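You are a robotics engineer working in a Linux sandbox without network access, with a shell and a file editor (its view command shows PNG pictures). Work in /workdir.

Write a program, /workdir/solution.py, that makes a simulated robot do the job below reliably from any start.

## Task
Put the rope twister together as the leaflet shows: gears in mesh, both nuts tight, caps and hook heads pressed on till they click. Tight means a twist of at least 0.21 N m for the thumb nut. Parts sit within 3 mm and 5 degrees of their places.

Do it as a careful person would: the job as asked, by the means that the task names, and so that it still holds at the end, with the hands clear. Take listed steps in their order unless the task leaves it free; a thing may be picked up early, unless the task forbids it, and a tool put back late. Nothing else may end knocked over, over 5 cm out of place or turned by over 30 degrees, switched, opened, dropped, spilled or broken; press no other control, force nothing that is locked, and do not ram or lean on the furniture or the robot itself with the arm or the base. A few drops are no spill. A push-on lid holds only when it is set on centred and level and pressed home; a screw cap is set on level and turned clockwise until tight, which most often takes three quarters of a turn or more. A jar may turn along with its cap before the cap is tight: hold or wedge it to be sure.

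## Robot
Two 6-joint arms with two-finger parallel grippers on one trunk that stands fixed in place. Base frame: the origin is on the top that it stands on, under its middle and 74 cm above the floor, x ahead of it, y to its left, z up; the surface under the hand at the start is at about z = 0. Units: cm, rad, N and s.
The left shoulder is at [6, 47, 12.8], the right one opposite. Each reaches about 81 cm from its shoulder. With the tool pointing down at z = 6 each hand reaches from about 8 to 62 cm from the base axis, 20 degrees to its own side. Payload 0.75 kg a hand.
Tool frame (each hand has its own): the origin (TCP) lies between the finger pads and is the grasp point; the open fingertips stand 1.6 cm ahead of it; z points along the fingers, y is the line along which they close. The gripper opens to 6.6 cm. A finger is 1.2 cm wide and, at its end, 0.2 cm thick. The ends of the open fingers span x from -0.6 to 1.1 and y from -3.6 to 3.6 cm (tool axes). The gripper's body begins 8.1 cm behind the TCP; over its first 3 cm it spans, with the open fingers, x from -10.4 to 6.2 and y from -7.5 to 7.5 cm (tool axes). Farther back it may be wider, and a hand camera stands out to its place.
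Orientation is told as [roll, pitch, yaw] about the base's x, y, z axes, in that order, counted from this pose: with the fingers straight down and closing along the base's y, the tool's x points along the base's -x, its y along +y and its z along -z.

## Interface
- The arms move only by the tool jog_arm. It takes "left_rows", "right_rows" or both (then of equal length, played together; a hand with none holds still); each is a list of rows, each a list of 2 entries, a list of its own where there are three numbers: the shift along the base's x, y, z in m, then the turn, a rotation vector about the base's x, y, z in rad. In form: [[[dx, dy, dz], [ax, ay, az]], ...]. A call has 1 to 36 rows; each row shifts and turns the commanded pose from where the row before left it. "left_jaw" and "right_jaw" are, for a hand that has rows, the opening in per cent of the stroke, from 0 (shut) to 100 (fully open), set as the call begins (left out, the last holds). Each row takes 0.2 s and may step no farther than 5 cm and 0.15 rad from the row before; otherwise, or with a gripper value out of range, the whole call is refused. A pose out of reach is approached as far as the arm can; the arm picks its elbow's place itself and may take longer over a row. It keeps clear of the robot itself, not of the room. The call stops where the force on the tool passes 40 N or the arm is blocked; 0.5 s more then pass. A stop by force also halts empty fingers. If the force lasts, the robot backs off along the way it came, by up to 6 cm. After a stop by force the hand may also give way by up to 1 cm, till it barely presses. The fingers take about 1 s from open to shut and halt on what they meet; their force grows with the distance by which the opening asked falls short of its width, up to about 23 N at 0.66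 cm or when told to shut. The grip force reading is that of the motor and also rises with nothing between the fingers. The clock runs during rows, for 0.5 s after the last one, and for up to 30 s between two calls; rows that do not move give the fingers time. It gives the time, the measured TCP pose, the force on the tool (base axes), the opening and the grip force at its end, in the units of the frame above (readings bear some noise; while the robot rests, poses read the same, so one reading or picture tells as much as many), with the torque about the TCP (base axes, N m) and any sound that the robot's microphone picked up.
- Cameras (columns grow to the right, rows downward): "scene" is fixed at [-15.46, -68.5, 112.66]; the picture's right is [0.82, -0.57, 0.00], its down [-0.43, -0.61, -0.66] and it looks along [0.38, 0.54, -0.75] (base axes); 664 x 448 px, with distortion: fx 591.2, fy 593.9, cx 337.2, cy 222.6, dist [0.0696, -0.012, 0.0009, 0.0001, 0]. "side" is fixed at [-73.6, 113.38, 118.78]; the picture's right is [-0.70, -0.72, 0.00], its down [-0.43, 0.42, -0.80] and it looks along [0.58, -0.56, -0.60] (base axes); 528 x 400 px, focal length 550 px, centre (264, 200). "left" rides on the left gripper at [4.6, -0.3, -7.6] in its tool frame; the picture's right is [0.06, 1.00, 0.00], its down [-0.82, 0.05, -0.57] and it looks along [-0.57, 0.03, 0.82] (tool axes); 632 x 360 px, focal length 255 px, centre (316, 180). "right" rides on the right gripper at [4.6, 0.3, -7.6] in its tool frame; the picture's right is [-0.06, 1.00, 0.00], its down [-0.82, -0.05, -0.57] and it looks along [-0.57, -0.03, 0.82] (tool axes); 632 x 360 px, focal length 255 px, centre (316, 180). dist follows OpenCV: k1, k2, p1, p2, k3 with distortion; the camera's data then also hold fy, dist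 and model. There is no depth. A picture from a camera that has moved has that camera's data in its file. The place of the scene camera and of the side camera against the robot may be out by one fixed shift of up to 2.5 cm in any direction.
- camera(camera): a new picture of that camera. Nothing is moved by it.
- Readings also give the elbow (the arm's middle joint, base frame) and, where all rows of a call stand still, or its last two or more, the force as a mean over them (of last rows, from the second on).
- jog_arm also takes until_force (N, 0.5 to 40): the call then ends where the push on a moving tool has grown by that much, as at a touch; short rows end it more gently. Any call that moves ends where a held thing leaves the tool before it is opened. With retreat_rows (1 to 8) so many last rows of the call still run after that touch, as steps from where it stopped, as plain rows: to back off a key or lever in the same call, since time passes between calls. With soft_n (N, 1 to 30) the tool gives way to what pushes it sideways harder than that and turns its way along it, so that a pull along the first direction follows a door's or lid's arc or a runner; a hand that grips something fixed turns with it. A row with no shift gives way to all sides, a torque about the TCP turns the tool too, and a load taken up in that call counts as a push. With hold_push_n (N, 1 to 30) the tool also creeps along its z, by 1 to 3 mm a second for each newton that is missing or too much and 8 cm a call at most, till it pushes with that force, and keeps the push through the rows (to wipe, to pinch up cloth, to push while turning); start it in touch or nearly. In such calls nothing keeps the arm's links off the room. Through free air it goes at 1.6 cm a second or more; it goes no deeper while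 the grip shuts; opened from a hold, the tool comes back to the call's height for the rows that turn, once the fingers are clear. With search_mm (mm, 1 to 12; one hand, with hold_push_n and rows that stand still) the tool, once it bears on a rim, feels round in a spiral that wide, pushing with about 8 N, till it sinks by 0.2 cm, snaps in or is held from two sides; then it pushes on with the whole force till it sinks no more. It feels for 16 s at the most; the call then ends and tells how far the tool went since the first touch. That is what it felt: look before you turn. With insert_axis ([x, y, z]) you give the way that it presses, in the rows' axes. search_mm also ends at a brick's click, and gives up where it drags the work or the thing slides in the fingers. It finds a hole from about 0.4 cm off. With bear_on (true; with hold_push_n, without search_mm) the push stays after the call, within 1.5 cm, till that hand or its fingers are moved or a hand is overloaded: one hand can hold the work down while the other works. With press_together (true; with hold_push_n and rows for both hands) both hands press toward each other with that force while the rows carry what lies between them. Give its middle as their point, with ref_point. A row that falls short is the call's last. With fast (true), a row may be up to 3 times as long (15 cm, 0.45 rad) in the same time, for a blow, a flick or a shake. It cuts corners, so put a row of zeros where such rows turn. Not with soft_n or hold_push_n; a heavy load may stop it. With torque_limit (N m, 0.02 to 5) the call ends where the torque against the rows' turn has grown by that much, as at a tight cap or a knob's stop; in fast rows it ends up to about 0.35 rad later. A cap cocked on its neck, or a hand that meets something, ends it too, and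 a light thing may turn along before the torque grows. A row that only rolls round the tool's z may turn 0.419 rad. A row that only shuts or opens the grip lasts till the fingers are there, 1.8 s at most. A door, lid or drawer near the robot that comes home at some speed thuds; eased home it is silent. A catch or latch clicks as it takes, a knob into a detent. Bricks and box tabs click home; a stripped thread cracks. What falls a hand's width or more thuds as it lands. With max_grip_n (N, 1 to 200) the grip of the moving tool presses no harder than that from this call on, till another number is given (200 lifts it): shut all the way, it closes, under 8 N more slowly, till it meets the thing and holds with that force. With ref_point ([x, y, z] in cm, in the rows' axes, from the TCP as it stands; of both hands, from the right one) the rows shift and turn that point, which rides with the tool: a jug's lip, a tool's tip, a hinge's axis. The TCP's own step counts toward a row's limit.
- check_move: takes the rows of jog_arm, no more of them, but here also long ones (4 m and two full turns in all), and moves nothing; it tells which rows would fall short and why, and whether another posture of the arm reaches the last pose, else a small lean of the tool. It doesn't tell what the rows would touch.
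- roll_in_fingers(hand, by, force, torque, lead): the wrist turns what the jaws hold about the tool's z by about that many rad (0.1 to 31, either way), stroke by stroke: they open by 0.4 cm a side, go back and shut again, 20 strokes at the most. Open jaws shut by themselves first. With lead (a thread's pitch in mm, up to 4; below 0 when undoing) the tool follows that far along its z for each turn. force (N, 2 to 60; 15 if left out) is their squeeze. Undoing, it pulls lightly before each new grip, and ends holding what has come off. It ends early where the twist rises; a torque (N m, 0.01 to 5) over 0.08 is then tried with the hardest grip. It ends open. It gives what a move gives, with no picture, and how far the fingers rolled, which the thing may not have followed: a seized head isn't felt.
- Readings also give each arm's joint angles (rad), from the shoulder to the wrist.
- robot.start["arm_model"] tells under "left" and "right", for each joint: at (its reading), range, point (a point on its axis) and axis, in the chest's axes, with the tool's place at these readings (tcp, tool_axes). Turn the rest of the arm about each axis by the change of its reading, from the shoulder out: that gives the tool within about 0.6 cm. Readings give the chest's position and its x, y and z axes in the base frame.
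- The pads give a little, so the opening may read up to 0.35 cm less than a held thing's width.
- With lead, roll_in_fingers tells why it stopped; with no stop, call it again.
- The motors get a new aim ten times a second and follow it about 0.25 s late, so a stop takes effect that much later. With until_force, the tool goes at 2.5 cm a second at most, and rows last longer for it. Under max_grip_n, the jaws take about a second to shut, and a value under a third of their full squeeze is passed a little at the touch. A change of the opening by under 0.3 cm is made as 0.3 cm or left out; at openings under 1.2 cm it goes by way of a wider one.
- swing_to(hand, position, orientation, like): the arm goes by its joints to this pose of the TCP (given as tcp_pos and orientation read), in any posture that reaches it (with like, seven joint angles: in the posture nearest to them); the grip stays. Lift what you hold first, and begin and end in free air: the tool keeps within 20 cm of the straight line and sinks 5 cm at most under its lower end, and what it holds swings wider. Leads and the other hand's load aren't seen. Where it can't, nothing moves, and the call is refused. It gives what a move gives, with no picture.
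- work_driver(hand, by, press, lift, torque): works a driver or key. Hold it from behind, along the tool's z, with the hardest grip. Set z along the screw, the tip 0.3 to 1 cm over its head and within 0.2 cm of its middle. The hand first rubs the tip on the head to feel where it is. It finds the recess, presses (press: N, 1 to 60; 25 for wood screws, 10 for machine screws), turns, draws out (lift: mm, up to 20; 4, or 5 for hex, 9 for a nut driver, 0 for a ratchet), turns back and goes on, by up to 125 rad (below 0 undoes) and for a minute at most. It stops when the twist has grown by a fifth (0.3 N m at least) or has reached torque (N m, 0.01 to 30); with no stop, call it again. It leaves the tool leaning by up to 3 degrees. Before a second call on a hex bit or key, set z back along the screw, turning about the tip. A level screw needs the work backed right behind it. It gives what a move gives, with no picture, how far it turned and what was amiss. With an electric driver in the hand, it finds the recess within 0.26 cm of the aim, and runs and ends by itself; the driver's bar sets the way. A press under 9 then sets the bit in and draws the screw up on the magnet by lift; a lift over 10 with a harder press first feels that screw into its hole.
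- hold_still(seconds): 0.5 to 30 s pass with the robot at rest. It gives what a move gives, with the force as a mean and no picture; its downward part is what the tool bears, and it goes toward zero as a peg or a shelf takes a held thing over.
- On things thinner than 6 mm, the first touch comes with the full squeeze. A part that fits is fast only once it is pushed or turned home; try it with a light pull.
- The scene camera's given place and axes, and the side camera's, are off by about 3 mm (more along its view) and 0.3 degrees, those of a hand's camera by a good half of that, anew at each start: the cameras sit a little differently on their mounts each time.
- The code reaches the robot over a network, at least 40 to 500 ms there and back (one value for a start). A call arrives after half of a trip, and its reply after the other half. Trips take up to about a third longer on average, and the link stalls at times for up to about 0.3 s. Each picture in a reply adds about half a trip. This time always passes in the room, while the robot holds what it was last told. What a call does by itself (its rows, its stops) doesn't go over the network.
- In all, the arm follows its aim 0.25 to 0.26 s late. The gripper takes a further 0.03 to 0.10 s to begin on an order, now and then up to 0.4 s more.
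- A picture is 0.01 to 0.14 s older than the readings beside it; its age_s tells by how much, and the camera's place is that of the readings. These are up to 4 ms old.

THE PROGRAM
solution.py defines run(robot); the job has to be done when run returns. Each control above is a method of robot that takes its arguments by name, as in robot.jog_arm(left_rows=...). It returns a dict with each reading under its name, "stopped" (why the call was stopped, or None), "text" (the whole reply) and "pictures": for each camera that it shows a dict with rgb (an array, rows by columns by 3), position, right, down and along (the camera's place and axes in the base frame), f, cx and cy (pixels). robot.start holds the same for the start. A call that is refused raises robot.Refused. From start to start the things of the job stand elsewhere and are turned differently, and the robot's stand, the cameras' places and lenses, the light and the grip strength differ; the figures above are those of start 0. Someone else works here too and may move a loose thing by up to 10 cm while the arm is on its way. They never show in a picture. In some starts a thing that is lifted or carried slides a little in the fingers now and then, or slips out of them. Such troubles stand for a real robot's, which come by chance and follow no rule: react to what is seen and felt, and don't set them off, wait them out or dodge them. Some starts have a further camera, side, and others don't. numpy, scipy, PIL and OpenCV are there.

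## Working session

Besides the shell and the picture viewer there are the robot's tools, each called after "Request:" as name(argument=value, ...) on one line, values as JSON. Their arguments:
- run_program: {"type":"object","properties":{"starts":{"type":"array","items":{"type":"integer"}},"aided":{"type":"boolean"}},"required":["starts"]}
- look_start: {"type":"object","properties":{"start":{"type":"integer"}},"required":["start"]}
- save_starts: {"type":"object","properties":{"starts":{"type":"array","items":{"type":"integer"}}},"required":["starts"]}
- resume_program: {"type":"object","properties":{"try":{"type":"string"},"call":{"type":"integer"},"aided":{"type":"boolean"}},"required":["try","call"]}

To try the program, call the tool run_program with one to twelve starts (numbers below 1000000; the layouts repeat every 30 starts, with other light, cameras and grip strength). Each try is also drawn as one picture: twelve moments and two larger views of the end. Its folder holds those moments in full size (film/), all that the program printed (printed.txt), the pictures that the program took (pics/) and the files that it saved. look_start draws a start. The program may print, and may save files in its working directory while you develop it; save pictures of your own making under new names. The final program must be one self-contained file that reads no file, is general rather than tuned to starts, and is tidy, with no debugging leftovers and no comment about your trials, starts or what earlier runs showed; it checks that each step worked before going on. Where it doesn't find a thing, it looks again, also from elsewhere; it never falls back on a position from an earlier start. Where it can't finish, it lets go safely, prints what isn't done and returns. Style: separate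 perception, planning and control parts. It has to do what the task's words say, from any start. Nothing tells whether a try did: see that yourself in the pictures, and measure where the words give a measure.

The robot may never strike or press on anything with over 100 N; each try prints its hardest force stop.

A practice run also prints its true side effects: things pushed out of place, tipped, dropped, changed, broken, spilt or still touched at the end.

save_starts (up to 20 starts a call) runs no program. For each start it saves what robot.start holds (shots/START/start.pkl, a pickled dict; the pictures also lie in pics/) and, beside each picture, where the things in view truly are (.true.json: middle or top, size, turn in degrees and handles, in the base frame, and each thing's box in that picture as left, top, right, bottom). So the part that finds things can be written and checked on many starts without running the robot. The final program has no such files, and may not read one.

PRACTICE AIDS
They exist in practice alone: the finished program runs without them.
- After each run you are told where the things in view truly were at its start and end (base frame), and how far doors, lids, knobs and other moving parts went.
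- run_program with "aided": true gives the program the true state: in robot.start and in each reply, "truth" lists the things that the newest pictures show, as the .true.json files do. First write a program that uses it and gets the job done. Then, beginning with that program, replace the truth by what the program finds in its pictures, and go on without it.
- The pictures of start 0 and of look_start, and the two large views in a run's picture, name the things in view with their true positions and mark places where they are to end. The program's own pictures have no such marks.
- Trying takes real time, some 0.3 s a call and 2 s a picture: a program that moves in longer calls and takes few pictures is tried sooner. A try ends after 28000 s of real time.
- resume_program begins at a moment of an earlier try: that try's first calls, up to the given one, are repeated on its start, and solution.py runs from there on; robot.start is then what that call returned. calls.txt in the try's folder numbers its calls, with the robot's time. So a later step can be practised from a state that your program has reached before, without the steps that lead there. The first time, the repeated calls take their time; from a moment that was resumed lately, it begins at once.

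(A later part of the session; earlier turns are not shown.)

```bash
cd /workdir; cat src/h_plan.py src/m_arm.py
```

```text
# ======================================================================================
# Planning
# ======================================================================================

GRIP_CENTRE = np.array([0.3, 0.0, 1.63])
HEADINGS = np.arange(24) * np.pi / 12
LEANS = (0.0, 0.2, -0.2, 0.35, -0.35, 0.5, -0.5, 0.62, -0.62, 0.75)
OPENING_MARGIN, RELEASE_MARGIN = 1.6, 0.7
CRUISING_HEIGHTS, DROOP = (7.5, 10.5, 14.0), 0.25
OPEN_AIR = {"left": (26, 24), "right": (26, -14)}

# A view is the camera's distance and the hand's lean, spin and sideways lean; on the table, a spot comes first.
BASE_VIEWS = {
    "left": [(25, 0.45, 2.2), (22, 0.1, 1.5, 0.2), (21, 0, 0.7, -0.25), (19, 0, 0.6), (25, -0.2, 0),
             (21, 0.3, -0.3, 0.3), (19, 0, -0.6), (22, 0, -1.3), (24, 0.4, -2, -0.2)],
    "right": [(32, 0.3, 0), (26, 0.5, 0.4, 0.2), (28, 0.8, 1.6), (22, 0.7, 0), (26, 0.6, -0.9, -0.2), (27, 0.9, -2.2)]}
CLOSE_VIEWS = [(23, 0.0, 0.0), (23, 0.25, 2.3), (23, 0.1, -1.4, -0.2), (23, 0.5, 0.7, 0.3), (23, 0.6, -2.3)]
VIEWS_ROUND_BASE = [((0, 2), 31, 0, 0), ((0, -8), 32, 0.4, -2.4)]
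TABLE_VIEWS = {
    "left": [((16, 10), 34, 0.4, -2.5), ((10, 29), 32, 0, -2.5), ((24, 44), 34, 0.1, -2.5), ((42, 40), 34, 0.35, -2.5),
             ((38, 42), 32, -0.2, 0), ((20, 22), 32, -0.2, 0), ((46, 16), 34, 0.3, 0)],
    "right": [((14, -8), 34, 0.4, -2.5), ((30, -12), 34, 0.4, -2.5), ((42, -6), 34, 0.7, -2.5),
              ((50, -17), 34, 0.6, -2.5), ((56, -14), 34, 0.3, 0), ((60, -3), 36, 0.5, 0), ((34, -12), 32, 0, 0)]}


@dataclass(frozen=True, eq=False)
class Seat:
    """A part's place on the base, with the heights of its foot over the base's top: when it is
    home, when it meets its pin, and when it has slid on as far as it goes without force."""
    kind: Kind
    place: np.ndarray
    home: float
    entry: float
    rest: float


CENTRE = np.zeros(2)
SEATS = (Seat(CENTRE_GEAR, CENTRE, 0.0, AXLE_HEIGHT, 0.0),
         *(Seat(SMALL_GEAR, pin, 0.0, PIN_HEIGHT, 0.0) for pin in SHORT_PINS),
         Seat(CRANK_GEAR, CRANK_AXLE, 0.0, AXLE_HEIGHT, 0.0),
         *(Seat(SPACER, stud, 0.0, STUD_HEIGHT, 0.0) for stud in STUDS),
         Seat(HORSESHOE, CENTRE, 1.3, SMALL_GEAR.top, 1.3),
         *(Seat(NUT, stud, 2.3, STUD_HEIGHT, 3.0) for stud in STUDS),
         *(Seat(CAP, axle, 3.5, AXLE_HEIGHT, 3.9) for axle in (CENTRE, CRANK_AXLE)),
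         *(Seat(HOOK, pin, 2.75, SMALL_GEAR.top, 3.3) for pin in SHORT_PINS))


def seat_pose(seat, bench, yaw=0.0):
    return upright(*apply(bench.base, [*seat.place, seat.home]), yaw)


def hand_pose(position, heading, lean=0.0, spin=0.0, aside=0.0):
    """The fingers point down, lean out along the heading and aside of it, and are spun about their axis."""
    return pose(turn(UP * heading) @ turn([aside, -lean, 0]) @ turn(UP * spin) @ FINGERS_DOWN, position)


PARKS = {"left": hand_pose([28, 40, 22], -0.2), "right": hand_pose([30, -36, 22], 0.4)}
FINGER_VIEWS = {"left": hand_pose([24, 24, 22], -0.9), "right": hand_pose([24, -12, 22], 1.0)}
BASE_SEARCH = [(33, 15, 0), (34, 26, 0), (34, 4, 0), (22, 20, 0), (22, 6, 0)]


def viewpoint(arm, target, distance, lean, spin, aside=0.0):
    """The tool's pose from which the camera has the target in the free upper part of its picture."""
    mount = arm.calibration.mount()
    rotation = hand_pose(np.zeros(3), bearing(arm.chain.shoulder, target), lean, spin, aside)[:3, :3]
    return pose(rotation, target - rotation @ apply(mount, distance * unit(np.array([0, -0.2, 1]))))


def hold_at(point, spin, lean=0.0, centre=GRIP_CENTRE):
    """The tool's pose, in a part's frame, that has its fingertips at a point of the part."""
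    rotation = hand_pose(np.zeros(3), spin, lean)[:3, :3]
    return pose(rotation, point + UP * 0.5 * abs(np.sin(lean)) - rotation @ centre)


def hold_of(kind, spin, lean=0.0):
    """A nut is held on the axis of the wrist, so that the wrist can turn it."""
    return hold_at(kind.grip, spin, lean, GRIP_CENTRE * (kind is not NUT, 1, 1))


def spins_of(kind):
    """The headings of the hand, in a part's frame, at which the fingers can close on it."""
    if kind is CRANK_GEAR:
        return np.array([0, -0.25, 0.25, np.pi, np.pi - 0.25, np.pi + 0.25])
    if kind is NUT:
        return np.pi / 2 + np.arange(10) * np.pi / 5
    return np.array([-np.pi / 2, np.pi / 2]) if kind is HORSESHOE else HEADINGS


@lru_cache(maxsize=None)
def hand_points(opening):
    """Points on the outside of the fingers and the gripper's body, in the tool's frame."""
    sections = np.array([[1.63, 0.2, -0.2, 1.0], [0.8, 0.55, -0.45, 1.05], [0, 0.95, -0.7, 1.15], [-1, 1.4, -1.1, 1.35],
                         [-2, 1.85, -1.5, 1.55], [-3.5, 2.45, -2.0, 1.85], [-4.7, 4.2, -2.9, 2.9]])
    finger = np.array([[x, y, z] for z, thickness, back, front in sections
                       for x in (back, (back + front) / 2, front) for y in (0.15 * thickness, thickness)])
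    body = [[x, y, z] for z in (-8.1, -13) for x, reach in ((-10.4, 2.5), (-7, 2.5), (-3, 7.5), (0, 7.5), (3, 7.5))
            for y in (-reach, 0, reach)]
    return np.vstack([*on_fingers(finger, opening), body, [[6.2, y, -7.0] for y in (-1.5, 1.5)]])


class Room:
    """How far points are, sideways, from all that stands on the table and is about as high as they are."""

    HEADROOM = 0.2

    def __init__(self, bench, apart=None):
        heights = bench.ground.copy()
        things = [thing for thing in bench.loose + bench.fitted if thing is not apart]
        for shape, placed in [(BASE, bench.base)] + [(thing.kind.bulk, thing.pose) for thing in things]:
            for solid in shape.solids:
                corners = apply(placed, np.vstack([np.c_[solid.outline, np.full(len(solid.outline), z)]
                                                   for z in (solid.high, solid.low)]))
                cells = np.rint((corners[:, :2] - TableMap.CORNER) / TableMap.CELL * 16).astype(np.int32)[:, ::-1]
                outline = cells[:len(solid.outline)] if tilt_of(placed) < 0.2 else cv2.convexHull(cells.copy())
                mask = cv2.fillPoly(np.zeros(heights.shape, np.uint8), [np.ascontiguousarray(outline)], 1, shift=4)
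                heights = np.maximum(heights, mask * round(corners[:, 2].max(), 1))
        self.levels = np.unique(heights)
        taken = [(heights > level).astype(np.uint8) for level in self.levels]
        self.fields = np.array([np.clip(TableMap.CELL * signed_distance(mask), -9, 9) for mask in taken])

    def at(self, points):
        level = np.searchsorted(self.levels, points[..., 2] - self.HEADROOM, side="right") - 1
        return self.fields[(np.maximum(level, 0), *TableMap.cells(points[..., :2]))]

    def around(self, tool, opening):
        """The least room that the hand has at a pose; its body also has to stay off the table."""
        points = apply(tool, hand_points(round(opening, 1)))
        return min(self.at(points).min(), points[-32:, 2].min() - 1.5)


def body_gap(arm, tool):
    """How far the fingers' carriage stays from the ball round the arm's foot that the robot keeps clear."""
    carriage = [[x, y, -4.3] for x in (-2.5, 2.5) for y in np.linspace(-6.3, 6.3, 7)]
    return np.linalg.norm(apply(tool, carriage) - (*arm.calibration.footing(), 4.7), axis=1).min() - 12.1


def strain(arm, tool, room, opening, roll=0.0):
    """How awkward a pose is for an arm that wants its wrist near a roll; infinite if it is impossible."""
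    joints = arm.calibration.rough_solve(tool)
    stretch = arm.calibration.stretch(raised(tool, 6))
    space = -1 if joints is None or stretch > 0.985 else room.around(tool, opening)
    if stretch < 0.55:
        space = min(space, 2 * body_gap(arm, tool))
    if space < 0.1:
        return np.inf
    return 2.5 * max(1.3 - space, 0) ** 2 + 20 * max(stretch - 0.93, 0) + 0.06 * abs(joints[5] - roll)


@dataclass(eq=False)
class Grasp:
    """A way to pick a part up. With a spot, the part is only brought there, to be picked up again."""
    thing: Thing
    arm: "Arm"
    hold: np.ndarray
    cost: float
    spot: np.ndarray = None


def grasps(thing, arm, room, leans):
    kind, found = thing.kind, []
    for lean in leans:
        for spin in spins_of(kind):
            hold = hold_of(kind, spin, lean)
            cost = strain(arm, thing.pose @ hold, room, kind.width + OPENING_MARGIN) + abs(lean) + 0.3 * (lean < 0)
            found.append(Grasp(thing, arm, hold, cost + 2.0 * (kind is CRANK_GEAR and np.cos(spin) < 0)))
    return sorted((grasp for grasp in found if np.isfinite(grasp.cost)), key=lambda grasp: grasp.cost)


def plan_spot(kind, arm, hold, start, fitter, bench, room):
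    """The cost and the pose of a free place where an arm can set a part down for the fitting arm."""
    xy = TableMap.XY[::4, ::4].reshape(-1, 2)
    space = room.at(np.c_[xy, np.zeros(len(xy))]) - kind.shape.radius
    away = np.linalg.norm(xy - fitter.chain.shoulder[:2], axis=1)
    own = np.linalg.norm(xy - arm.chain.shoulder[:2], axis=1) - arm.chain.hand_length * np.sin(tilt_of(-hold))
    costs = (0.3 * np.maximum(3.5 - space, 0) ** 2 + 0.015 * np.linalg.norm(xy - start, axis=1)
             + 0.015 * np.linalg.norm(xy - bench.base[:2, 3], axis=1) + 0.1 * np.maximum(np.maximum(away, own) - 50, 0))
    costs[(space < 1.4) | (away > 54.5) | (own > 55) | (away < 22) | ~bench.bare[TableMap.cells(xy)]] = np.inf
    for i in np.argsort(costs)[:40]:
        yaws = bearing(arm.chain.shoulder, xy[i]) - heading_of(hold) + HEADINGS
        places = [upright(*xy[i], 0, yaw) for yaw in yaws] * np.isfinite(costs[i]).item()
        strains = [strain(arm, place @ hold, room, kind.width + OPENING_MARGIN) for place in places]
        for j in np.argsort(strains)[:4]:
            onward = grasps(Thing(kind, places[j]), fitter, room, (0.0,)) if strains[j] < 1.5 else []
            if onward and onward[0].cost < 1.5:
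                return costs[i] + strains[j] + onward[0].cost, places[j]
    return np.inf, None


def plan_grasp(seat, thing, fitter, helper, bench, shunned=()):
    """The best way to get a part to its seat, or None. Shunned are the hand's poses that did not work."""
    room = Room(bench, thing)

    def fresh(options):
        return [option for option in options if not any(
            norm(difference(thing.pose @ option.hold, tool) * (1, 1, 1, 4, 4, 2)) < 1 for tool in shunned)]
    direct = next((option for option in fresh(grasps(thing, fitter, room, (0.0,)))
                   if plan_seating(seat, option.hold, fitter, bench, room) is not None), None)
    if direct and direct.cost < 1.2:
        return direct
    best = direct
    for arm in (helper, fitter):
        options = fresh(grasps(thing, arm, room, LEANS))
        for option in {round(tilt_of(option.hold), 2): option for option in options[::-1]}.values():
            if best is None or option.cost + 1 < best.cost:
                cost, spot = plan_spot(thing.kind, arm, option.hold, thing.xy, fitter, bench, room)
                if spot is not None and (best is None or option.cost + cost + 1 < best.cost):
                    best = Grasp(thing, arm, option.hold, option.cost + cost + 1, spot)
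    return best


def plan_escape(thing, arm, room):
    """The shift that gets a part out from under the rim of an arm's foot before it is lifted."""
    outline = apply(thing.pose, [(*xy, 0) for solid in thing.kind.shape.solids for xy in solid.outline])
    away = outline[:, :2] - arm.calibration.footing()
    nearest = away[np.argmin(np.linalg.norm(away, axis=1))]
    if norm(nearest) > FOOT_RIM:
        return np.zeros(3)
    shifts = [np.r_[polar((FOOT_RIM + 0.5 - norm(nearest)) / np.cos(aside), bearing((0, 0), nearest) + aside), 0]
              for aside in (0, 0.4, -0.4, 0.8, -0.8)]
    return max(shifts, key=lambda shift: min(room.at(outline + shift).min(), 0.5))


def seat_yaws(seat, bench):
    """The yaws at which a part may go onto its seat: in mesh, and with the crank out of the way."""
    kind, along = seat.kind, yaw_of(bench.base)
    if kind is HORSESHOE:
        return [along + np.pi]
    if not kind.teeth or kind is CENTRE_GEAR:
        return HEADINGS
    centre_gear = bench.fitted_one(CENTRE_GEAR)
    towards = bearing(centre_gear.xy, apply(bench.base, [*seat.place, 0]))
    rolled = CENTRE_GEAR.teeth / kind.teeth * (yaw_of(centre_gear.pose) - towards)
    yaws = towards + np.pi - rolled + (np.arange(kind.teeth) + 0.5) * 2 * np.pi / kind.teeth
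    return yaws[np.abs(wrap(yaws - along)) < 0.45] if kind is CRANK_GEAR else yaws


def plan_seating(seat, hold, arm, bench, room):
    """The pose on its seat for a part that is held in this way, or None."""
    targets = [seat_pose(seat, bench, yaw) for yaw in seat_yaws(seat, bench)]
    roll = 2.5 if seat.kind is NUT else 0.0
    opening = seat.kind.width + RELEASE_MARGIN
    strains = [strain(arm, raised(target, 0.3) @ hold, room, opening, roll) for target in targets]
    return targets[np.argmin(strains)] if np.isfinite(min(strains)) else None


def plan_hover(seat, height, arm, bench, room, opening, headings=HEADINGS, roll=0.0):
    """The easiest upright pose of the hand with its fingertips at a height over a part's foot when it is home."""
    tools = [seat_pose(seat, bench) @ hold_at(UP * height, heading) for heading in headings]
    return min(tools, key=lambda tool: strain(arm, tool, room, opening, roll))


def pulled_in(arm, tool):
    """A pose, moved towards the arm's shoulder as far as is needed to reach it."""
    step = upright(*polar(0.5, bearing(tool[:3, 3], arm.chain.shoulder)))
    for _ in range(60):
        if arm.calibration.stretch(tool) < 0.985:
            break
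        tool = step @ tool
    return tool


def plan_route(arm, goal, room):
    """The poses that lead to a goal over all that stands on the table, with what the hand holds."""
    points, shoulder = hand_points(round(arm.opening, 1)), arm.chain.shoulder
    if arm.load:
        radius = arm.load.kind.shape.radius
        rim = np.c_[polar(radius, HEADINGS), np.full(len(HEADINGS), -DROOP * radius)]
        points = np.vstack([points, apply(arm.load.pose, rim)])

    def lifted(tool, height):
        return pulled_in(arm, raised(tool, max(height - apply(tool, points)[:, 2].min(), 0)))

    def swung(tool):
        swing = bearing(shoulder, OPEN_AIR[arm.hand]) - bearing(shoulder, tool[:3, 3])
        return pose(turn(UP * swing) @ tool[:3, :3], (*OPEN_AIR[arm.hand], tool[2, 3]))

    def clearance(route):
        corners = [arm.calibration.solve(tool) for tool in route]
        if any(joints is None for joints in corners):
            return -np.inf
        tools = [arm.calibration.tool(a + share * (b - a))
                 for a, b in zip(corners, corners[1:]) for share in np.linspace(0.05, 0.95, 14)]
        return min(room.at(apply(tool, points) - UP).min() for tool in tools)

    tried = []
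    for detour in (False, True):
        for height in CRUISING_HEIGHTS:
            first, last = lifted(arm.tool, height), lifted(goal, height)
            route = [first] + [swung(first), swung(last)] * detour + [last]
            tried.append((clearance(route), route + [goal]))
            if tried[-1][0] > 1.5:
                return tried[-1][1]
    return max(tried, key=lambda trial: trial[0])[1]


def view_poses(arm, views, room):
    poses = [pulled_in(arm, viewpoint(arm, *view)) for view in views]
    return [tool for tool in poses if arm.calibration.solve(tool) is not None and room.around(tool, 6.6) > 1.5]


def close_poses(arm, point, room):
    """Poses from which an arm's camera sees a point from several sides."""
    return view_poses(arm, [(point, *view) for view in CLOSE_VIEWS], room)


def survey_poses(arm, bench, room, round_number):
    """The poses from which an arm's camera sees its share of the table; they differ from round to round."""
    shift = polar(3.5 * (round_number > 0), 2.4 * round_number)
    views = TABLE_VIEWS[arm.hand]
    if arm.hand == "left":
        views = [(bench.base[:2, 3] + offset, *view) for offset, *view in VIEWS_ROUND_BASE] + views
    return view_poses(arm, [(np.r_[xy + shift, 0], *view) for xy, *view in views], room)


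# ======================================================================================
# Control: one arm
# ======================================================================================

class Trouble(Exception):
    """A step did not work out."""


class Arm:
    """Moves one arm to true poses and takes its pictures.

    Friction leaves each joint short of its command by up to its slack. Fine moves therefore end
    with a run-in that turns every joint the same way each time, so that what remains repeats."""

    SLACK, SLACK_PER_LOAD = np.array([0.004, 0.012, 0.009, 0.010, -0.007, 0.006]), 0.001
    LEAST_TURN = np.array([0.005, 0.035, 0.015, 0.014, 0.015, 0.012])
    RUN_IN = np.array([0.0, 0.2, 0.5, 0.9, 1.3, 1.7, 2.1])
    LIFTING = np.array([False, True, True, False, True, False])
    STROKE = 6.6

    def __init__(self, robot, hand):
        self.robot, self.hand = robot, hand
        self.chain = Chain(robot.start, hand)
        self.calibration = Calibration(self.chain, hand)
        self.load, self.clicked = None, False
        self.note(robot.start)
        self.command = self.joints

    def note(self, reply):
        self.reply = reply
        self.joints = self.chain.read(reply, self.hand)
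        self.opening = reply[self.hand + "_opening"]
        self.clicked |= bool(re.search("heard:.*(snap|click)", reply["text"]))
        return reply

    @property
    def tool(self):
        return self.calibration.tool(self.joints)

    def solve(self, goal):
        joints = self.calibration.solve(goal)
        if joints is None:
            raise Trouble(f"the {self.hand} arm cannot reach {np.round(goal[:3, 3])}")
        return joints

    def look(self):
        picture = Picture(self.robot.camera(camera=self.hand)["pictures"][self.hand], self.opening)
        picture.joints = self.joints
        self.calibration.locate(picture)
        return picture

    def play(self, path, opening=None, **options):
        """Commands the path's joints, one row each. Returns why the arm was stopped, or None."""
        if opening is not None:
            options[self.hand + "_jaw"] = float(np.clip(100 * opening / self.STROKE, 0, 100))
        for first in range(0, len(path), 36):
            tools = [self.chain.tool(joints) for joints in [self.command, *path[first:first + 36]]]
            steps = [difference(after, before) for before, after in zip(tools, tools[1:])]
            options[self.hand + "_rows"] = [[(step[:3] / 100).tolist(), step[3:].tolist()] for step in steps]
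            try:
                stopped = self.note(self.robot.jog_arm(**options))["stopped"]
            except self.robot.Refused as refusal:
                raise Trouble(f"a move of the {self.hand} arm was refused") from refusal
            short = stopped or "out of reach" in self.reply["text"]
            self.command = self.joints if short else path[first:first + 36][-1]
            if stopped:
                return stopped
        return None

    def paced(self, waypoints, pace):
        """Rows through the waypoints, no longer than the pace, that start and end gently."""
        corners = np.array([self.command, *waypoints])
        share = np.linspace(0, 1, 9)[1:, None]
        fine = np.vstack([corners[:1]] + [a + share * (b - a) for a, b in zip(corners, corners[1:])])
        tools = [self.chain.tool(joints) for joints in fine]
        steps = np.array([difference(after, before) for before, after in zip(tools, tools[1:])])
        lengths = np.maximum(np.linalg.norm(steps[:, :3], axis=1), 32 * np.linalg.norm(steps[:, 3:], axis=1))
        run = np.r_[0, np.cumsum(lengths + 1e-9)]
        count = int(run[-1] / pace) + 2
        rate = np.r_[0.5, np.ones(count - 1), 0.5]
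        at = np.cumsum(rate) / rate.sum() * run[-1]
        return list(np.stack([np.interp(at, run, column) for column in fine.T], axis=1))

    def travel(self, goals, pace=4.0, opening=None):
        """Goes through the poses, to within a centimetre or so."""
        waypoints = [self.solve(goal) for goal in goals]
        if self.play(self.paced(waypoints, pace), opening):
            raise Trouble(f"the {self.hand} arm was stopped on its way")
        self.command = self.near_joints(3.0)

    def near_joints(self, share):
        """The command, but no farther from the joints than a share of their slack."""
        reach = share * np.abs(self.slack(self.joints))
        return np.clip(self.command, self.joints - reach, self.joints + reach)

    def slack(self, joints):
        """How far each joint's command leads it in a run-in: as when the tool sinks, and so that swerves cancel."""
        motion, slack = self.chain.motion(joints), self.SLACK.copy()
        slack[1] += self.SLACK_PER_LOAD * self.chain.loads(joints)[0][1]
        slack[3] *= -1 if motion[:3, 0] @ motion[:3, 3] > 0 else 1
        return slack

    def line(self, start, offsets, joints):
        """The joints for the tool's pose moved by each offset in turn; they stay where it is out of reach."""
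        path = [joints]
        for offset in offsets:
            found = self.chain.solve(upright(*offset) @ start, path[-1], self.calibration.tool)
            path.append(path[-1] if found is None else found)
        return np.array(path[1:])

    def run_in(self, goal):
        joints = self.solve(goal)
        slack, path = self.slack(joints), self.line(goal, self.RUN_IN[:, None] * UP, joints)
        swerve = np.sign(slack) * np.maximum(self.LEAST_TURN - np.sign(slack) * (path[0] - path[-1]), 0)
        path -= swerve * np.clip(2 * self.RUN_IN / self.RUN_IN[-1] - 0.6, 0, 1)[:, None]
        if self.play(self.paced([path[-1] - slack], 2.0) + list(path[::-1] + slack)):
            raise Trouble(f"the {self.hand} arm was stopped near its goal")
        self.command = self.joints + slack

    def miss(self, goal):
        error = difference(goal, self.tool)
        return max(norm(error[:2]), abs(error[2]) / 2, 6 * norm(error[3:]))

    def settle(self, goal, tolerance):
        for _ in range(4):
            self.run_in(goal)
            if self.miss(goal) < tolerance:
                return

    def sink(self, depth, pace=0.35, **options):
        """Goes on straight down after a run-in. Returns why the arm was stopped, or None."""
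        slack = self.slack(self.joints)
        steps = np.linspace(0, depth, int(depth / pace) + 2)[1:]
        joints = self.command - slack
        return self.play(self.line(self.calibration.tool(joints), -steps[:, None] * UP, joints) + slack, **options)

    def descend(self, goal):
        """Sinks to a goal's height, with one more step if friction kept the hand short of it."""
        stopped = self.sink(self.tool[2, 3] - goal[2, 3], 0.6)
        short = self.tool[2, 3] - goal[2, 3]
        return self.sink(short) if not stopped and 0.15 < short < 1.0 else stopped

    def rise(self, height, pace=1.2):
        """Goes straight up from where the tool is, first taking up the slack of the joints that reverse."""
        slack = -self.slack(self.joints) * self.LIFTING
        steps = np.linspace(0, height, int(height / pace) + 2)
        if self.play(self.line(self.tool, steps[:, None] * UP, self.joints) + slack):
            raise Trouble(f"the {self.hand} arm was stopped as it rose")

    def glide(self, shift):
        """Goes slowly sideways from where the tool is."""
        path = self.line(self.tool, np.linspace(0, 1, int(norm(shift) / 0.3) + 2)[:, None] * shift, self.joints)
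        if self.play(path + np.sign(path[-1] - path[0]) * np.abs(self.slack(self.joints))):
            raise Trouble(f"the {self.hand} arm was stopped as it moved aside")

    def grip(self, opening):
        self.play([self.command], opening)

    def relax(self):
        """Stops pushing on whatever the hand bears against."""
        self.play(self.paced([self.near_joints(1.0)], 4.0))

    def roll(self, angle, pace, **options):
        """Turns the last joint alone to an angle. Returns why the arm was stopped, or None."""
        angles = np.linspace(self.command[5], angle, int(abs(angle - self.command[5]) / pace) + 2)[1:]
        return self.play([np.r_[self.command[:5], a] for a in angles], **options)

    @property
    def twist(self):
        """The torque with which the hand turns something clockwise."""
        return -np.dot(self.reply[self.hand + "_moment"], self.tool[:3, 2])

    @property
    def push(self):
        return -np.dot(self.reply[self.hand + "_force"], self.tool[:3, 2])

    @property
    def held(self):
        """The pose of the part in the fingers."""
        return self.tool @ self.load.pose

    def holds(self, kind):
        return -0.4 < self.opening - kind.width < 0.2
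```

```bash
cd /workdir; cat src/a_geometry.py src/b_models.py
```

```text
"""Assembles the rope twister with the two arms, guided by the hand cameras.

Lengths are in cm, angles in rad, and poses are 4 x 4 matrices. The file has five parts:
geometry, the models of the things, perception, planning and control.
"""
import re
from contextlib import suppress
from dataclasses import dataclass, replace
from functools import cached_property, lru_cache

import cv2
import numpy as np
from scipy.spatial.transform import Rotation

# ======================================================================================
# Geometry
# ======================================================================================

UP = np.array([0.0, 0.0, 1.0])
FINGERS_DOWN = np.diag([-1.0, 1.0, -1.0])


def norm(v):
    return float(np.linalg.norm(v))


def unit(v):
    return v / np.maximum(np.linalg.norm(v, axis=-1, keepdims=True), 1e-12)


def wrap(angle, period=2 * np.pi):
    return (angle + period / 2) % period - period / 2


def polar(radius, angle):
    return np.stack([radius * np.cos(angle), radius * np.sin(angle)], axis=-1)


def turn(vector):
    """The rotation matrix of a rotation vector."""
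    return cv2.Rodrigues(np.asarray(vector, float))[0]


def turn_vector(matrix):
    return Rotation.from_matrix(matrix).as_rotvec()


def pose(rotation, position):
    out = np.eye(4)
    out[:3, :3], out[:3, 3] = rotation, position
    return out


def inverse(frame):
    return pose(frame[:3, :3].T, -frame[:3, :3].T @ frame[:3, 3])


def nudge(step):
    """The pose of a shift followed by a rotation vector."""
    return pose(turn(step[3:6]), step[:3])


def upright(x, y, z=0.0, yaw=0.0):
    return pose(turn(UP * yaw), (x, y, z))


def raised(frame, height):
    return upright(0, 0, height) @ frame


def bearing(origin, point):
    return float(np.arctan2(point[1] - origin[1], point[0] - origin[0]))


def heading_of(tool):
    """Where a hand heads: the way from its camera's side across its fingers."""
    return float(np.arctan2(-tool[0, 1], tool[1, 1]))


def yaw_of(frame):
    return float(np.arctan2(frame[1, 0], frame[0, 0]))


def tilt_of(frame):
    return float(np.arccos(np.clip(frame[2, 2], -1, 1)))


def apply(frame, points):
    return np.asarray(points, float) @ frame[:3, :3].T + frame[:3, 3]


def difference(goal, frame):
    """The shift and the rotation vector, in the outer axes, from a frame to a goal."""
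    return np.r_[goal[:3, 3] - frame[:3, 3], turn_vector(goal[:3, :3] @ frame[:3, :3].T)]


def grid(*axes):
    return np.stack(np.meshgrid(*axes), axis=-1).reshape(-1, len(axes))


def signed_distance(mask):
    """How many cells each cell is from the edge of a mask, negative inside."""
    return cv2.distanceTransform(1 - mask, cv2.DIST_L2, 5) - cv2.distanceTransform(mask, cv2.DIST_L2, 5)


def jacobian(function, x, step=1e-5):
    value = function(x)
    return value, np.stack([(function(x + step * e) - value) / step for e in np.eye(len(x))], axis=1)


# ======================================================================================
# Models of the things
# ======================================================================================

class Prism:
    """An upright solid: a flat outline between two heights."""

    GRID = 0.04

    def __init__(self, outline, low, high, spacing=0.15, rims=(True, True)):
        self.low, self.high, self.rims = low, high, rims
        self.outline = np.asarray(outline, float)
        self.points, self.tangents = self._resample(spacing)
        self.corner = self.outline.min(axis=0) - 0.6
        size = np.ceil((self.outline.max(axis=0) + 0.6 - self.corner) / self.GRID).astype(int)
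        mask = np.zeros(size[::-1], np.uint8)
        cv2.fillPoly(mask, [np.round((self.outline - self.corner) / self.GRID * 16).astype(np.int32)], 1, shift=4)
        self.field = self.GRID * signed_distance(mask)

    def _resample(self, spacing):
        closed = np.vstack([self.outline, self.outline[:1]])
        run = np.r_[0, np.cumsum(np.linalg.norm(np.diff(closed, axis=0), axis=1))]
        count = int(run[-1] / spacing)
        at = (np.arange(count) + 0.5) * run[-1] / count

        def point(s):
            return np.stack([np.interp(s % run[-1], run, c) for c in closed.T], axis=1)
        chord = point(at + 0.4 * spacing) - point(at - 0.4 * spacing)
        straight = np.linalg.norm(chord, axis=1) > 0.76 * spacing
        return point(at)[straight], unit(chord[straight])

    def distance(self, xy):
        """The signed distance from the outline, negative inside."""
        cell = (xy - self.corner) / self.GRID
        held = np.clip(cell, 0, np.array(self.field.shape[::-1]) - 1)
        index = np.rint(held).astype(int)
        return self.field[index[..., 1], index[..., 0]] + self.GRID * np.linalg.norm(cell - held, axis=-1)

    def gap(self, start, end):
        """How near the flat segments from start to end come to the outline."""
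        share = np.linspace(0, 1, 10)[:, None, None]
        return self.distance(start + share * (end - start)).min(axis=0)

    def edges(self, eye):
        """Points and tangents of the edges that face the eye."""
        outward = np.c_[self.tangents[:, 1], -self.tangents[:, 0]]
        facing = np.sum(outward * (eye[:2] - self.points), axis=1) > 0
        keep = [(facing | (eye[2] < self.low)) & self.rims[0],
                (facing | (eye[2] > self.high) | (self.low == self.high)) & self.rims[1]]
        points = [np.c_[self.points[k], np.full(k.sum(), z)] for k, z in zip(keep, (self.low, self.high))]
        return np.vstack(points), np.vstack([np.c_[self.tangents[k], np.zeros(k.sum())] for k in keep])


class Drum(Prism):
    """An upright cylinder; its top rim may be chamfered."""

    def __init__(self, radius, low, high, centre=(0, 0), rims=(True, True), chamfer=0.0):
        self.low, self.high, self.rims = low, high, rims
        self.radius, self.centre, self.chamfer = radius, np.array(centre, float), chamfer
        angles = np.linspace(0, 2 * np.pi, max(14, int(radius * 42)), endpoint=False)
        self.outline = self.points = self.centre + polar(radius, angles)
        self.tangents = polar(1.0, angles + np.pi / 2)

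    def distance(self, xy):
        return np.linalg.norm(xy - self.centre, axis=-1) - self.radius

    def gap(self, start, end):
        run = end - start
        share = np.sum((self.centre - start) * run, axis=1) / np.maximum(np.sum(run * run, axis=1), 1e-12)
        return self.distance(start + np.clip(share, 0, 1)[:, None] * run)

    def edges(self, eye):
        points, tangents = super().edges(eye)
        away = eye[:2] - self.centre
        top = points[:, 2] == self.high
        if self.chamfer:
            radial = unit(points[top, :2] - self.centre)
            beyond = self.radius - radial @ away
            outer = (beyond > 0) & (beyond < eye[2] - self.high) | (eye[2] - self.high < beyond.clip(max=0))
            points[top, 2] -= self.chamfer * outer
            points[top, :2] -= self.chamfer * radial * ~outer[:, None]
        length = self.high - self.chamfer - self.low
        if norm(away) > 2 * self.radius and length > 0.3:
            heights = self.low + np.arange(0.12, length - 0.08, 0.18)
            for side in (-1, 1):
                angle = np.arctan2(away[1], away[0]) + side * np.arccos(self.radius / norm(away))
                flank = np.tile(self.centre + polar(self.radius, angle), (len(heights), 1))
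                points = np.vstack([points, np.c_[flank, heights]])
                tangents = np.vstack([tangents, np.tile(UP * side, (len(heights), 1))])
        return points, tangents


class Wire:
    """The loop on a hook head, which lies in the head's x-z plane."""

    ANGLES = np.linspace(-0.5, np.pi + 0.5, 24)
    POINTS = np.insert(polar(0.7, ANGLES) + (0, 3.35), 1, 0, axis=1)
    TANGENTS = np.insert(polar(1.0, ANGLES + np.pi / 2), 1, 0, axis=1)

    def edges(self, eye):
        aside = 0.12 * unit(np.cross(self.TANGENTS, eye - self.POINTS))
        points = np.vstack([self.POINTS - aside, self.POINTS + aside])
        return points, np.tile(self.TANGENTS, (2, 1)), np.zeros(len(points), int)


class Shape:
    """A thing made of upright solids, with round marks (bores, screw heads) on their ends and thin extras."""

    def __init__(self, solids, marks=(), extras=()):
        self.solids = solids
        self.marks = [Drum(r, z, z, (x, y), rims=(False, True)) for x, y, z, r in marks] + list(extras)
        self.corners = np.array([(*xy, z) for s in solids for xy in s.outline[::2] for z in (s.low, s.high)])
        self.radius = max(np.linalg.norm(s.outline, axis=1).max() for s in solids)
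        self.height = max(s.high for s in solids)
        self.middle = np.array([0, 0, (solids[0].low + solids[0].high) / 2])
        self.levels = np.array([(s.low, s.high) for s in solids])
        self.boxes = np.array([(s.outline.min(axis=0), s.outline.max(axis=0)) for s in solids])

    def hides(self, points, eye, margin):
        """Which of the points lie behind this shape, grown by the margin, as seen from the eye."""
        hidden = np.zeros(len(points), bool)
        ray = eye - points
        rise = np.where(np.abs(ray[:, 2]) < 1e-6, 1e-6, ray[:, 2])
        levels = self.levels[..., None] + [[-margin], [margin]]
        shares = np.clip(np.sort((levels - points[:, 2]) / rise, axis=1), 0, 1)
        ends = points[:, :2] + shares[..., None] * ray[:, :2]
        near = (shares[:, 1] > shares[:, 0]) & np.all(
            (ends.max(axis=1) > self.boxes[:, :1] - margin) & (ends.min(axis=1) < self.boxes[:, 1:] + margin), axis=2)
        for i in np.flatnonzero(near.any(axis=1)):
            hidden[near[i]] |= self.solids[i].gap(*ends[i][:, near[i]]) < margin
        return hidden

    def contains(self, points, margin):
        """Whether any of the points lies in this shape, grown by the margin."""
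        return any(np.any((np.abs(points[:, 2] - (s.low + s.high) / 2) < (s.high - s.low) / 2 + margin)
                          & (s.distance(points[:, :2]) < margin)) for s in self.solids)

    def edges(self, eye):
        """Points, tangents and feature numbers of the edges that the eye sees."""
        found = [feature.edges(eye) for feature in self.solids + self.marks]
        points, tangents = np.vstack([f[0] for f in found]), np.vstack([f[1] for f in found])
        feature = np.repeat(np.arange(len(found)), [len(f[0]) for f in found])
        seen = ~self.hides(points, eye, -0.07)
        return points[seen], tangents[seen], feature[seen]


BASE_TOP = 1.8
PIN_CIRCLE = 5.2
CRANK_AXLE = np.array([6.8, 0.0])
SHORT_PINS = polar(PIN_CIRCLE, np.radians([60, 180, 300]))
STUDS = polar(PIN_CIRCLE, np.radians([120, 240]))
AXLE_HEIGHT, PIN_HEIGHT, STUD_HEIGHT = 4.4, 1.1, 3.3
BASE_OUTLINE = np.array([[-8.5, -8], [12.5, -8], [12.5, 8], [-8.5, 8]])

BASE = Shape(
    [Prism(BASE_OUTLINE, -1.6, 0, spacing=0.3)]
    + [Drum(0.4, 0, AXLE_HEIGHT, c, chamfer=0.1) for c in ((0, 0), CRANK_AXLE)]
    + [Drum(0.25, 0, PIN_HEIGHT, c, chamfer=0.1) for c in SHORT_PINS]
    + [Drum(0.38, 0, STUD_HEIGHT, c, chamfer=0.08) for c in STUDS],
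    [(x, y, 0.0, 0.43) for x in (-7.25, 11.25) for y in (-6.75, 6.75)])


def toothed(count, tip, root_width):
    """The outline of a gear of module 0.4, with a tooth on its x axis."""
    pitch = 0.2 * count
    flank = np.array([[np.sqrt((pitch - 0.5) ** 2 - root_width ** 2), root_width], [pitch, 0.255], [tip, 0.07]])
    tooth = np.vstack([flank * (1, -1), flank[::-1]])
    return np.vstack([tooth @ turn(UP * 2 * np.pi * k / count)[:2, :2].T for k in range(count)])


def lobed(count, radius, depth):
    angles = np.linspace(0, 2 * np.pi, 80, endpoint=False)
    return polar(radius + depth * np.cos(count * angles), angles)


def ring_sector(inner, outer, half_angle):
    angles = np.linspace(-half_angle, half_angle, 90)
    return np.vstack([polar(outer, angles), polar(inner, angles[::-1])])


@dataclass(frozen=True, eq=False)
class Kind:
    """A kind of part. It looks the same after a turn by its period (0: after any turn).

    The fingers close on it over its width, with their tips at the grip point. Its top is lighter
    and yellower than the table by amounts within the two ranges of its tone."""
    name: str
    count: int
    shape: Shape
    width: float
    grip: tuple
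    period: float = 0.0
    teeth: int = 0
    spike: Drum = None
    tone: tuple = ((-9, 9), (-9, 9))

    @cached_property
    def bulk(self):
        """The shape with what stands out of it but is too thin to fit."""
        return Shape(self.shape.solids + [self.spike] * bool(self.spike))

    @cached_property
    def figure(self):
        """The kind with the loop of wire by which its ends can be told apart."""
        if not self.spike:
            return self
        return replace(self, shape=Shape(self.shape.solids, [(0, 0, 0, 0.62)], [Wire()]), period=np.pi)

    @property
    def top(self):
        return self.bulk.height


CENTRE_GEAR = Kind("centre gear", 1, Shape(
    [Prism(toothed(18, 3.92, 0.305), 0.03, 1.18), Drum(1.185, 1.18, 3.4, chamfer=0.09)], [(0, 0, 3.4, 0.41), (0, 0, 0.03, 0.41)]),
    width=2.4, grip=(0, 0, 1.55), period=2 * np.pi / 18, teeth=18)
SMALL_GEAR = Kind("small gear", 3, Shape(
    [Prism(toothed(8, 1.94, 0.225), 0.03, 1.18, spacing=0.1), Drum(0.6, 1.18, 4.03, chamfer=0.15)]),
    width=1.2, grip=(0, 0, 1.7), period=2 * np.pi / 8, teeth=8)
CRANK_GEAR = Kind("crank gear", 1, Shape(
    [Prism(toothed(16, 3.54, 0.3), 0.04, 1.19), Drum(1.18, 1.19, 3.42, chamfer=0.09),
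     Prism([[0.85, -0.78], [4.2, -0.78], [4.2, 0.78], [0.85, 0.78]], 2.53, 3.31),
     Drum(0.85, 3.31, 6.41, (3.49, 0), chamfer=0.3)], [(0, 0, 3.42, 0.415)]),
    width=2.4, grip=(0, 0, 1.55), period=2 * np.pi, teeth=16)
SPACER = Kind("spacer", 2, Shape([Drum(0.895, 0, 1.22)], [(0, 0, 1.22, 0.455), (0, 0, 0, 0.455)]),
              width=1.8, grip=(0, 0, 0.35), tone=((-0.12, 9), (-9, 0.18)))
HORSESHOE = Kind("horseshoe plate", 1, Shape(
    [Prism(ring_sector(3.71, 6.73, 2.375), 0, 1.03, spacing=0.25)],
    [(*polar(PIN_CIRCLE, k * np.pi / 3), 1.03, 0.45 if k % 2 else 0.65) for k in range(-2, 3)]),
    width=3.0, grip=(PIN_CIRCLE, 0, 0.3), period=2 * np.pi)
NUT = Kind("thumb nut", 2, Shape(
    [Prism(lobed(5, 1.282, 0.137), 0.43, 1.77, spacing=0.12), Drum(0.9, 0, 0.43, rims=(True, False))],
    [(0, 0, 1.77, 0.42), (0, 0, 0, 0.42)]), width=2.85, grip=(0, 0, 0.45), period=2 * np.pi / 5)
CAP = Kind("axle cap", 2, Shape([Drum(0.875, 0, 1.5, chamfer=0.075)], [(0, 0, 0, 0.42)]),
           width=1.8, grip=(0, 0, 0.4), tone=((-9, -0.12), (-9, 0.18)))
HOOK = Kind("hook head", 3, Shape([Drum(1.0, 0, 2.05, chamfer=0.095)]),
            width=2.0, grip=(0, 0, 0.45), spike=Drum(0.85, 2.05, 4.1), tone=((-0.3, 9), (0.06, 9)))
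KINDS = (CENTRE_GEAR, SMALL_GEAR, CRANK_GEAR, SPACER, HORSESHOE, NUT, CAP, HOOK)

TRUNK, TRUNK_SETBACK = ((5.3, 10.0), (3.2, 99.0)), np.array([6.0, 0.0])
WORK_SPAN = 42.0
ARM_FOOT, FOOT_RIM = ((10.6, 1.5), (6.8, 17.0)), 11.8
LEAFLET_WIDTH, LEAFLET_DEPTH, LEAFLET_HEIGHT, LEAFLET_SLOPE = 42.0, 19.5, 26.5, 2.0


@dataclass(eq=False)
class Thing:
    kind: Kind
    pose: np.ndarray

    @property
    def xy(self):
        return self.pose[:2, 3]

    def covers(self, xy, margin=0.0):
        """Whether a spot lies under the thing, seen from above."""
        local = apply(inverse(self.pose), [*xy, 0])[:2]
        return min(solid.distance(local) for solid in self.kind.shape.solids) < margin
```

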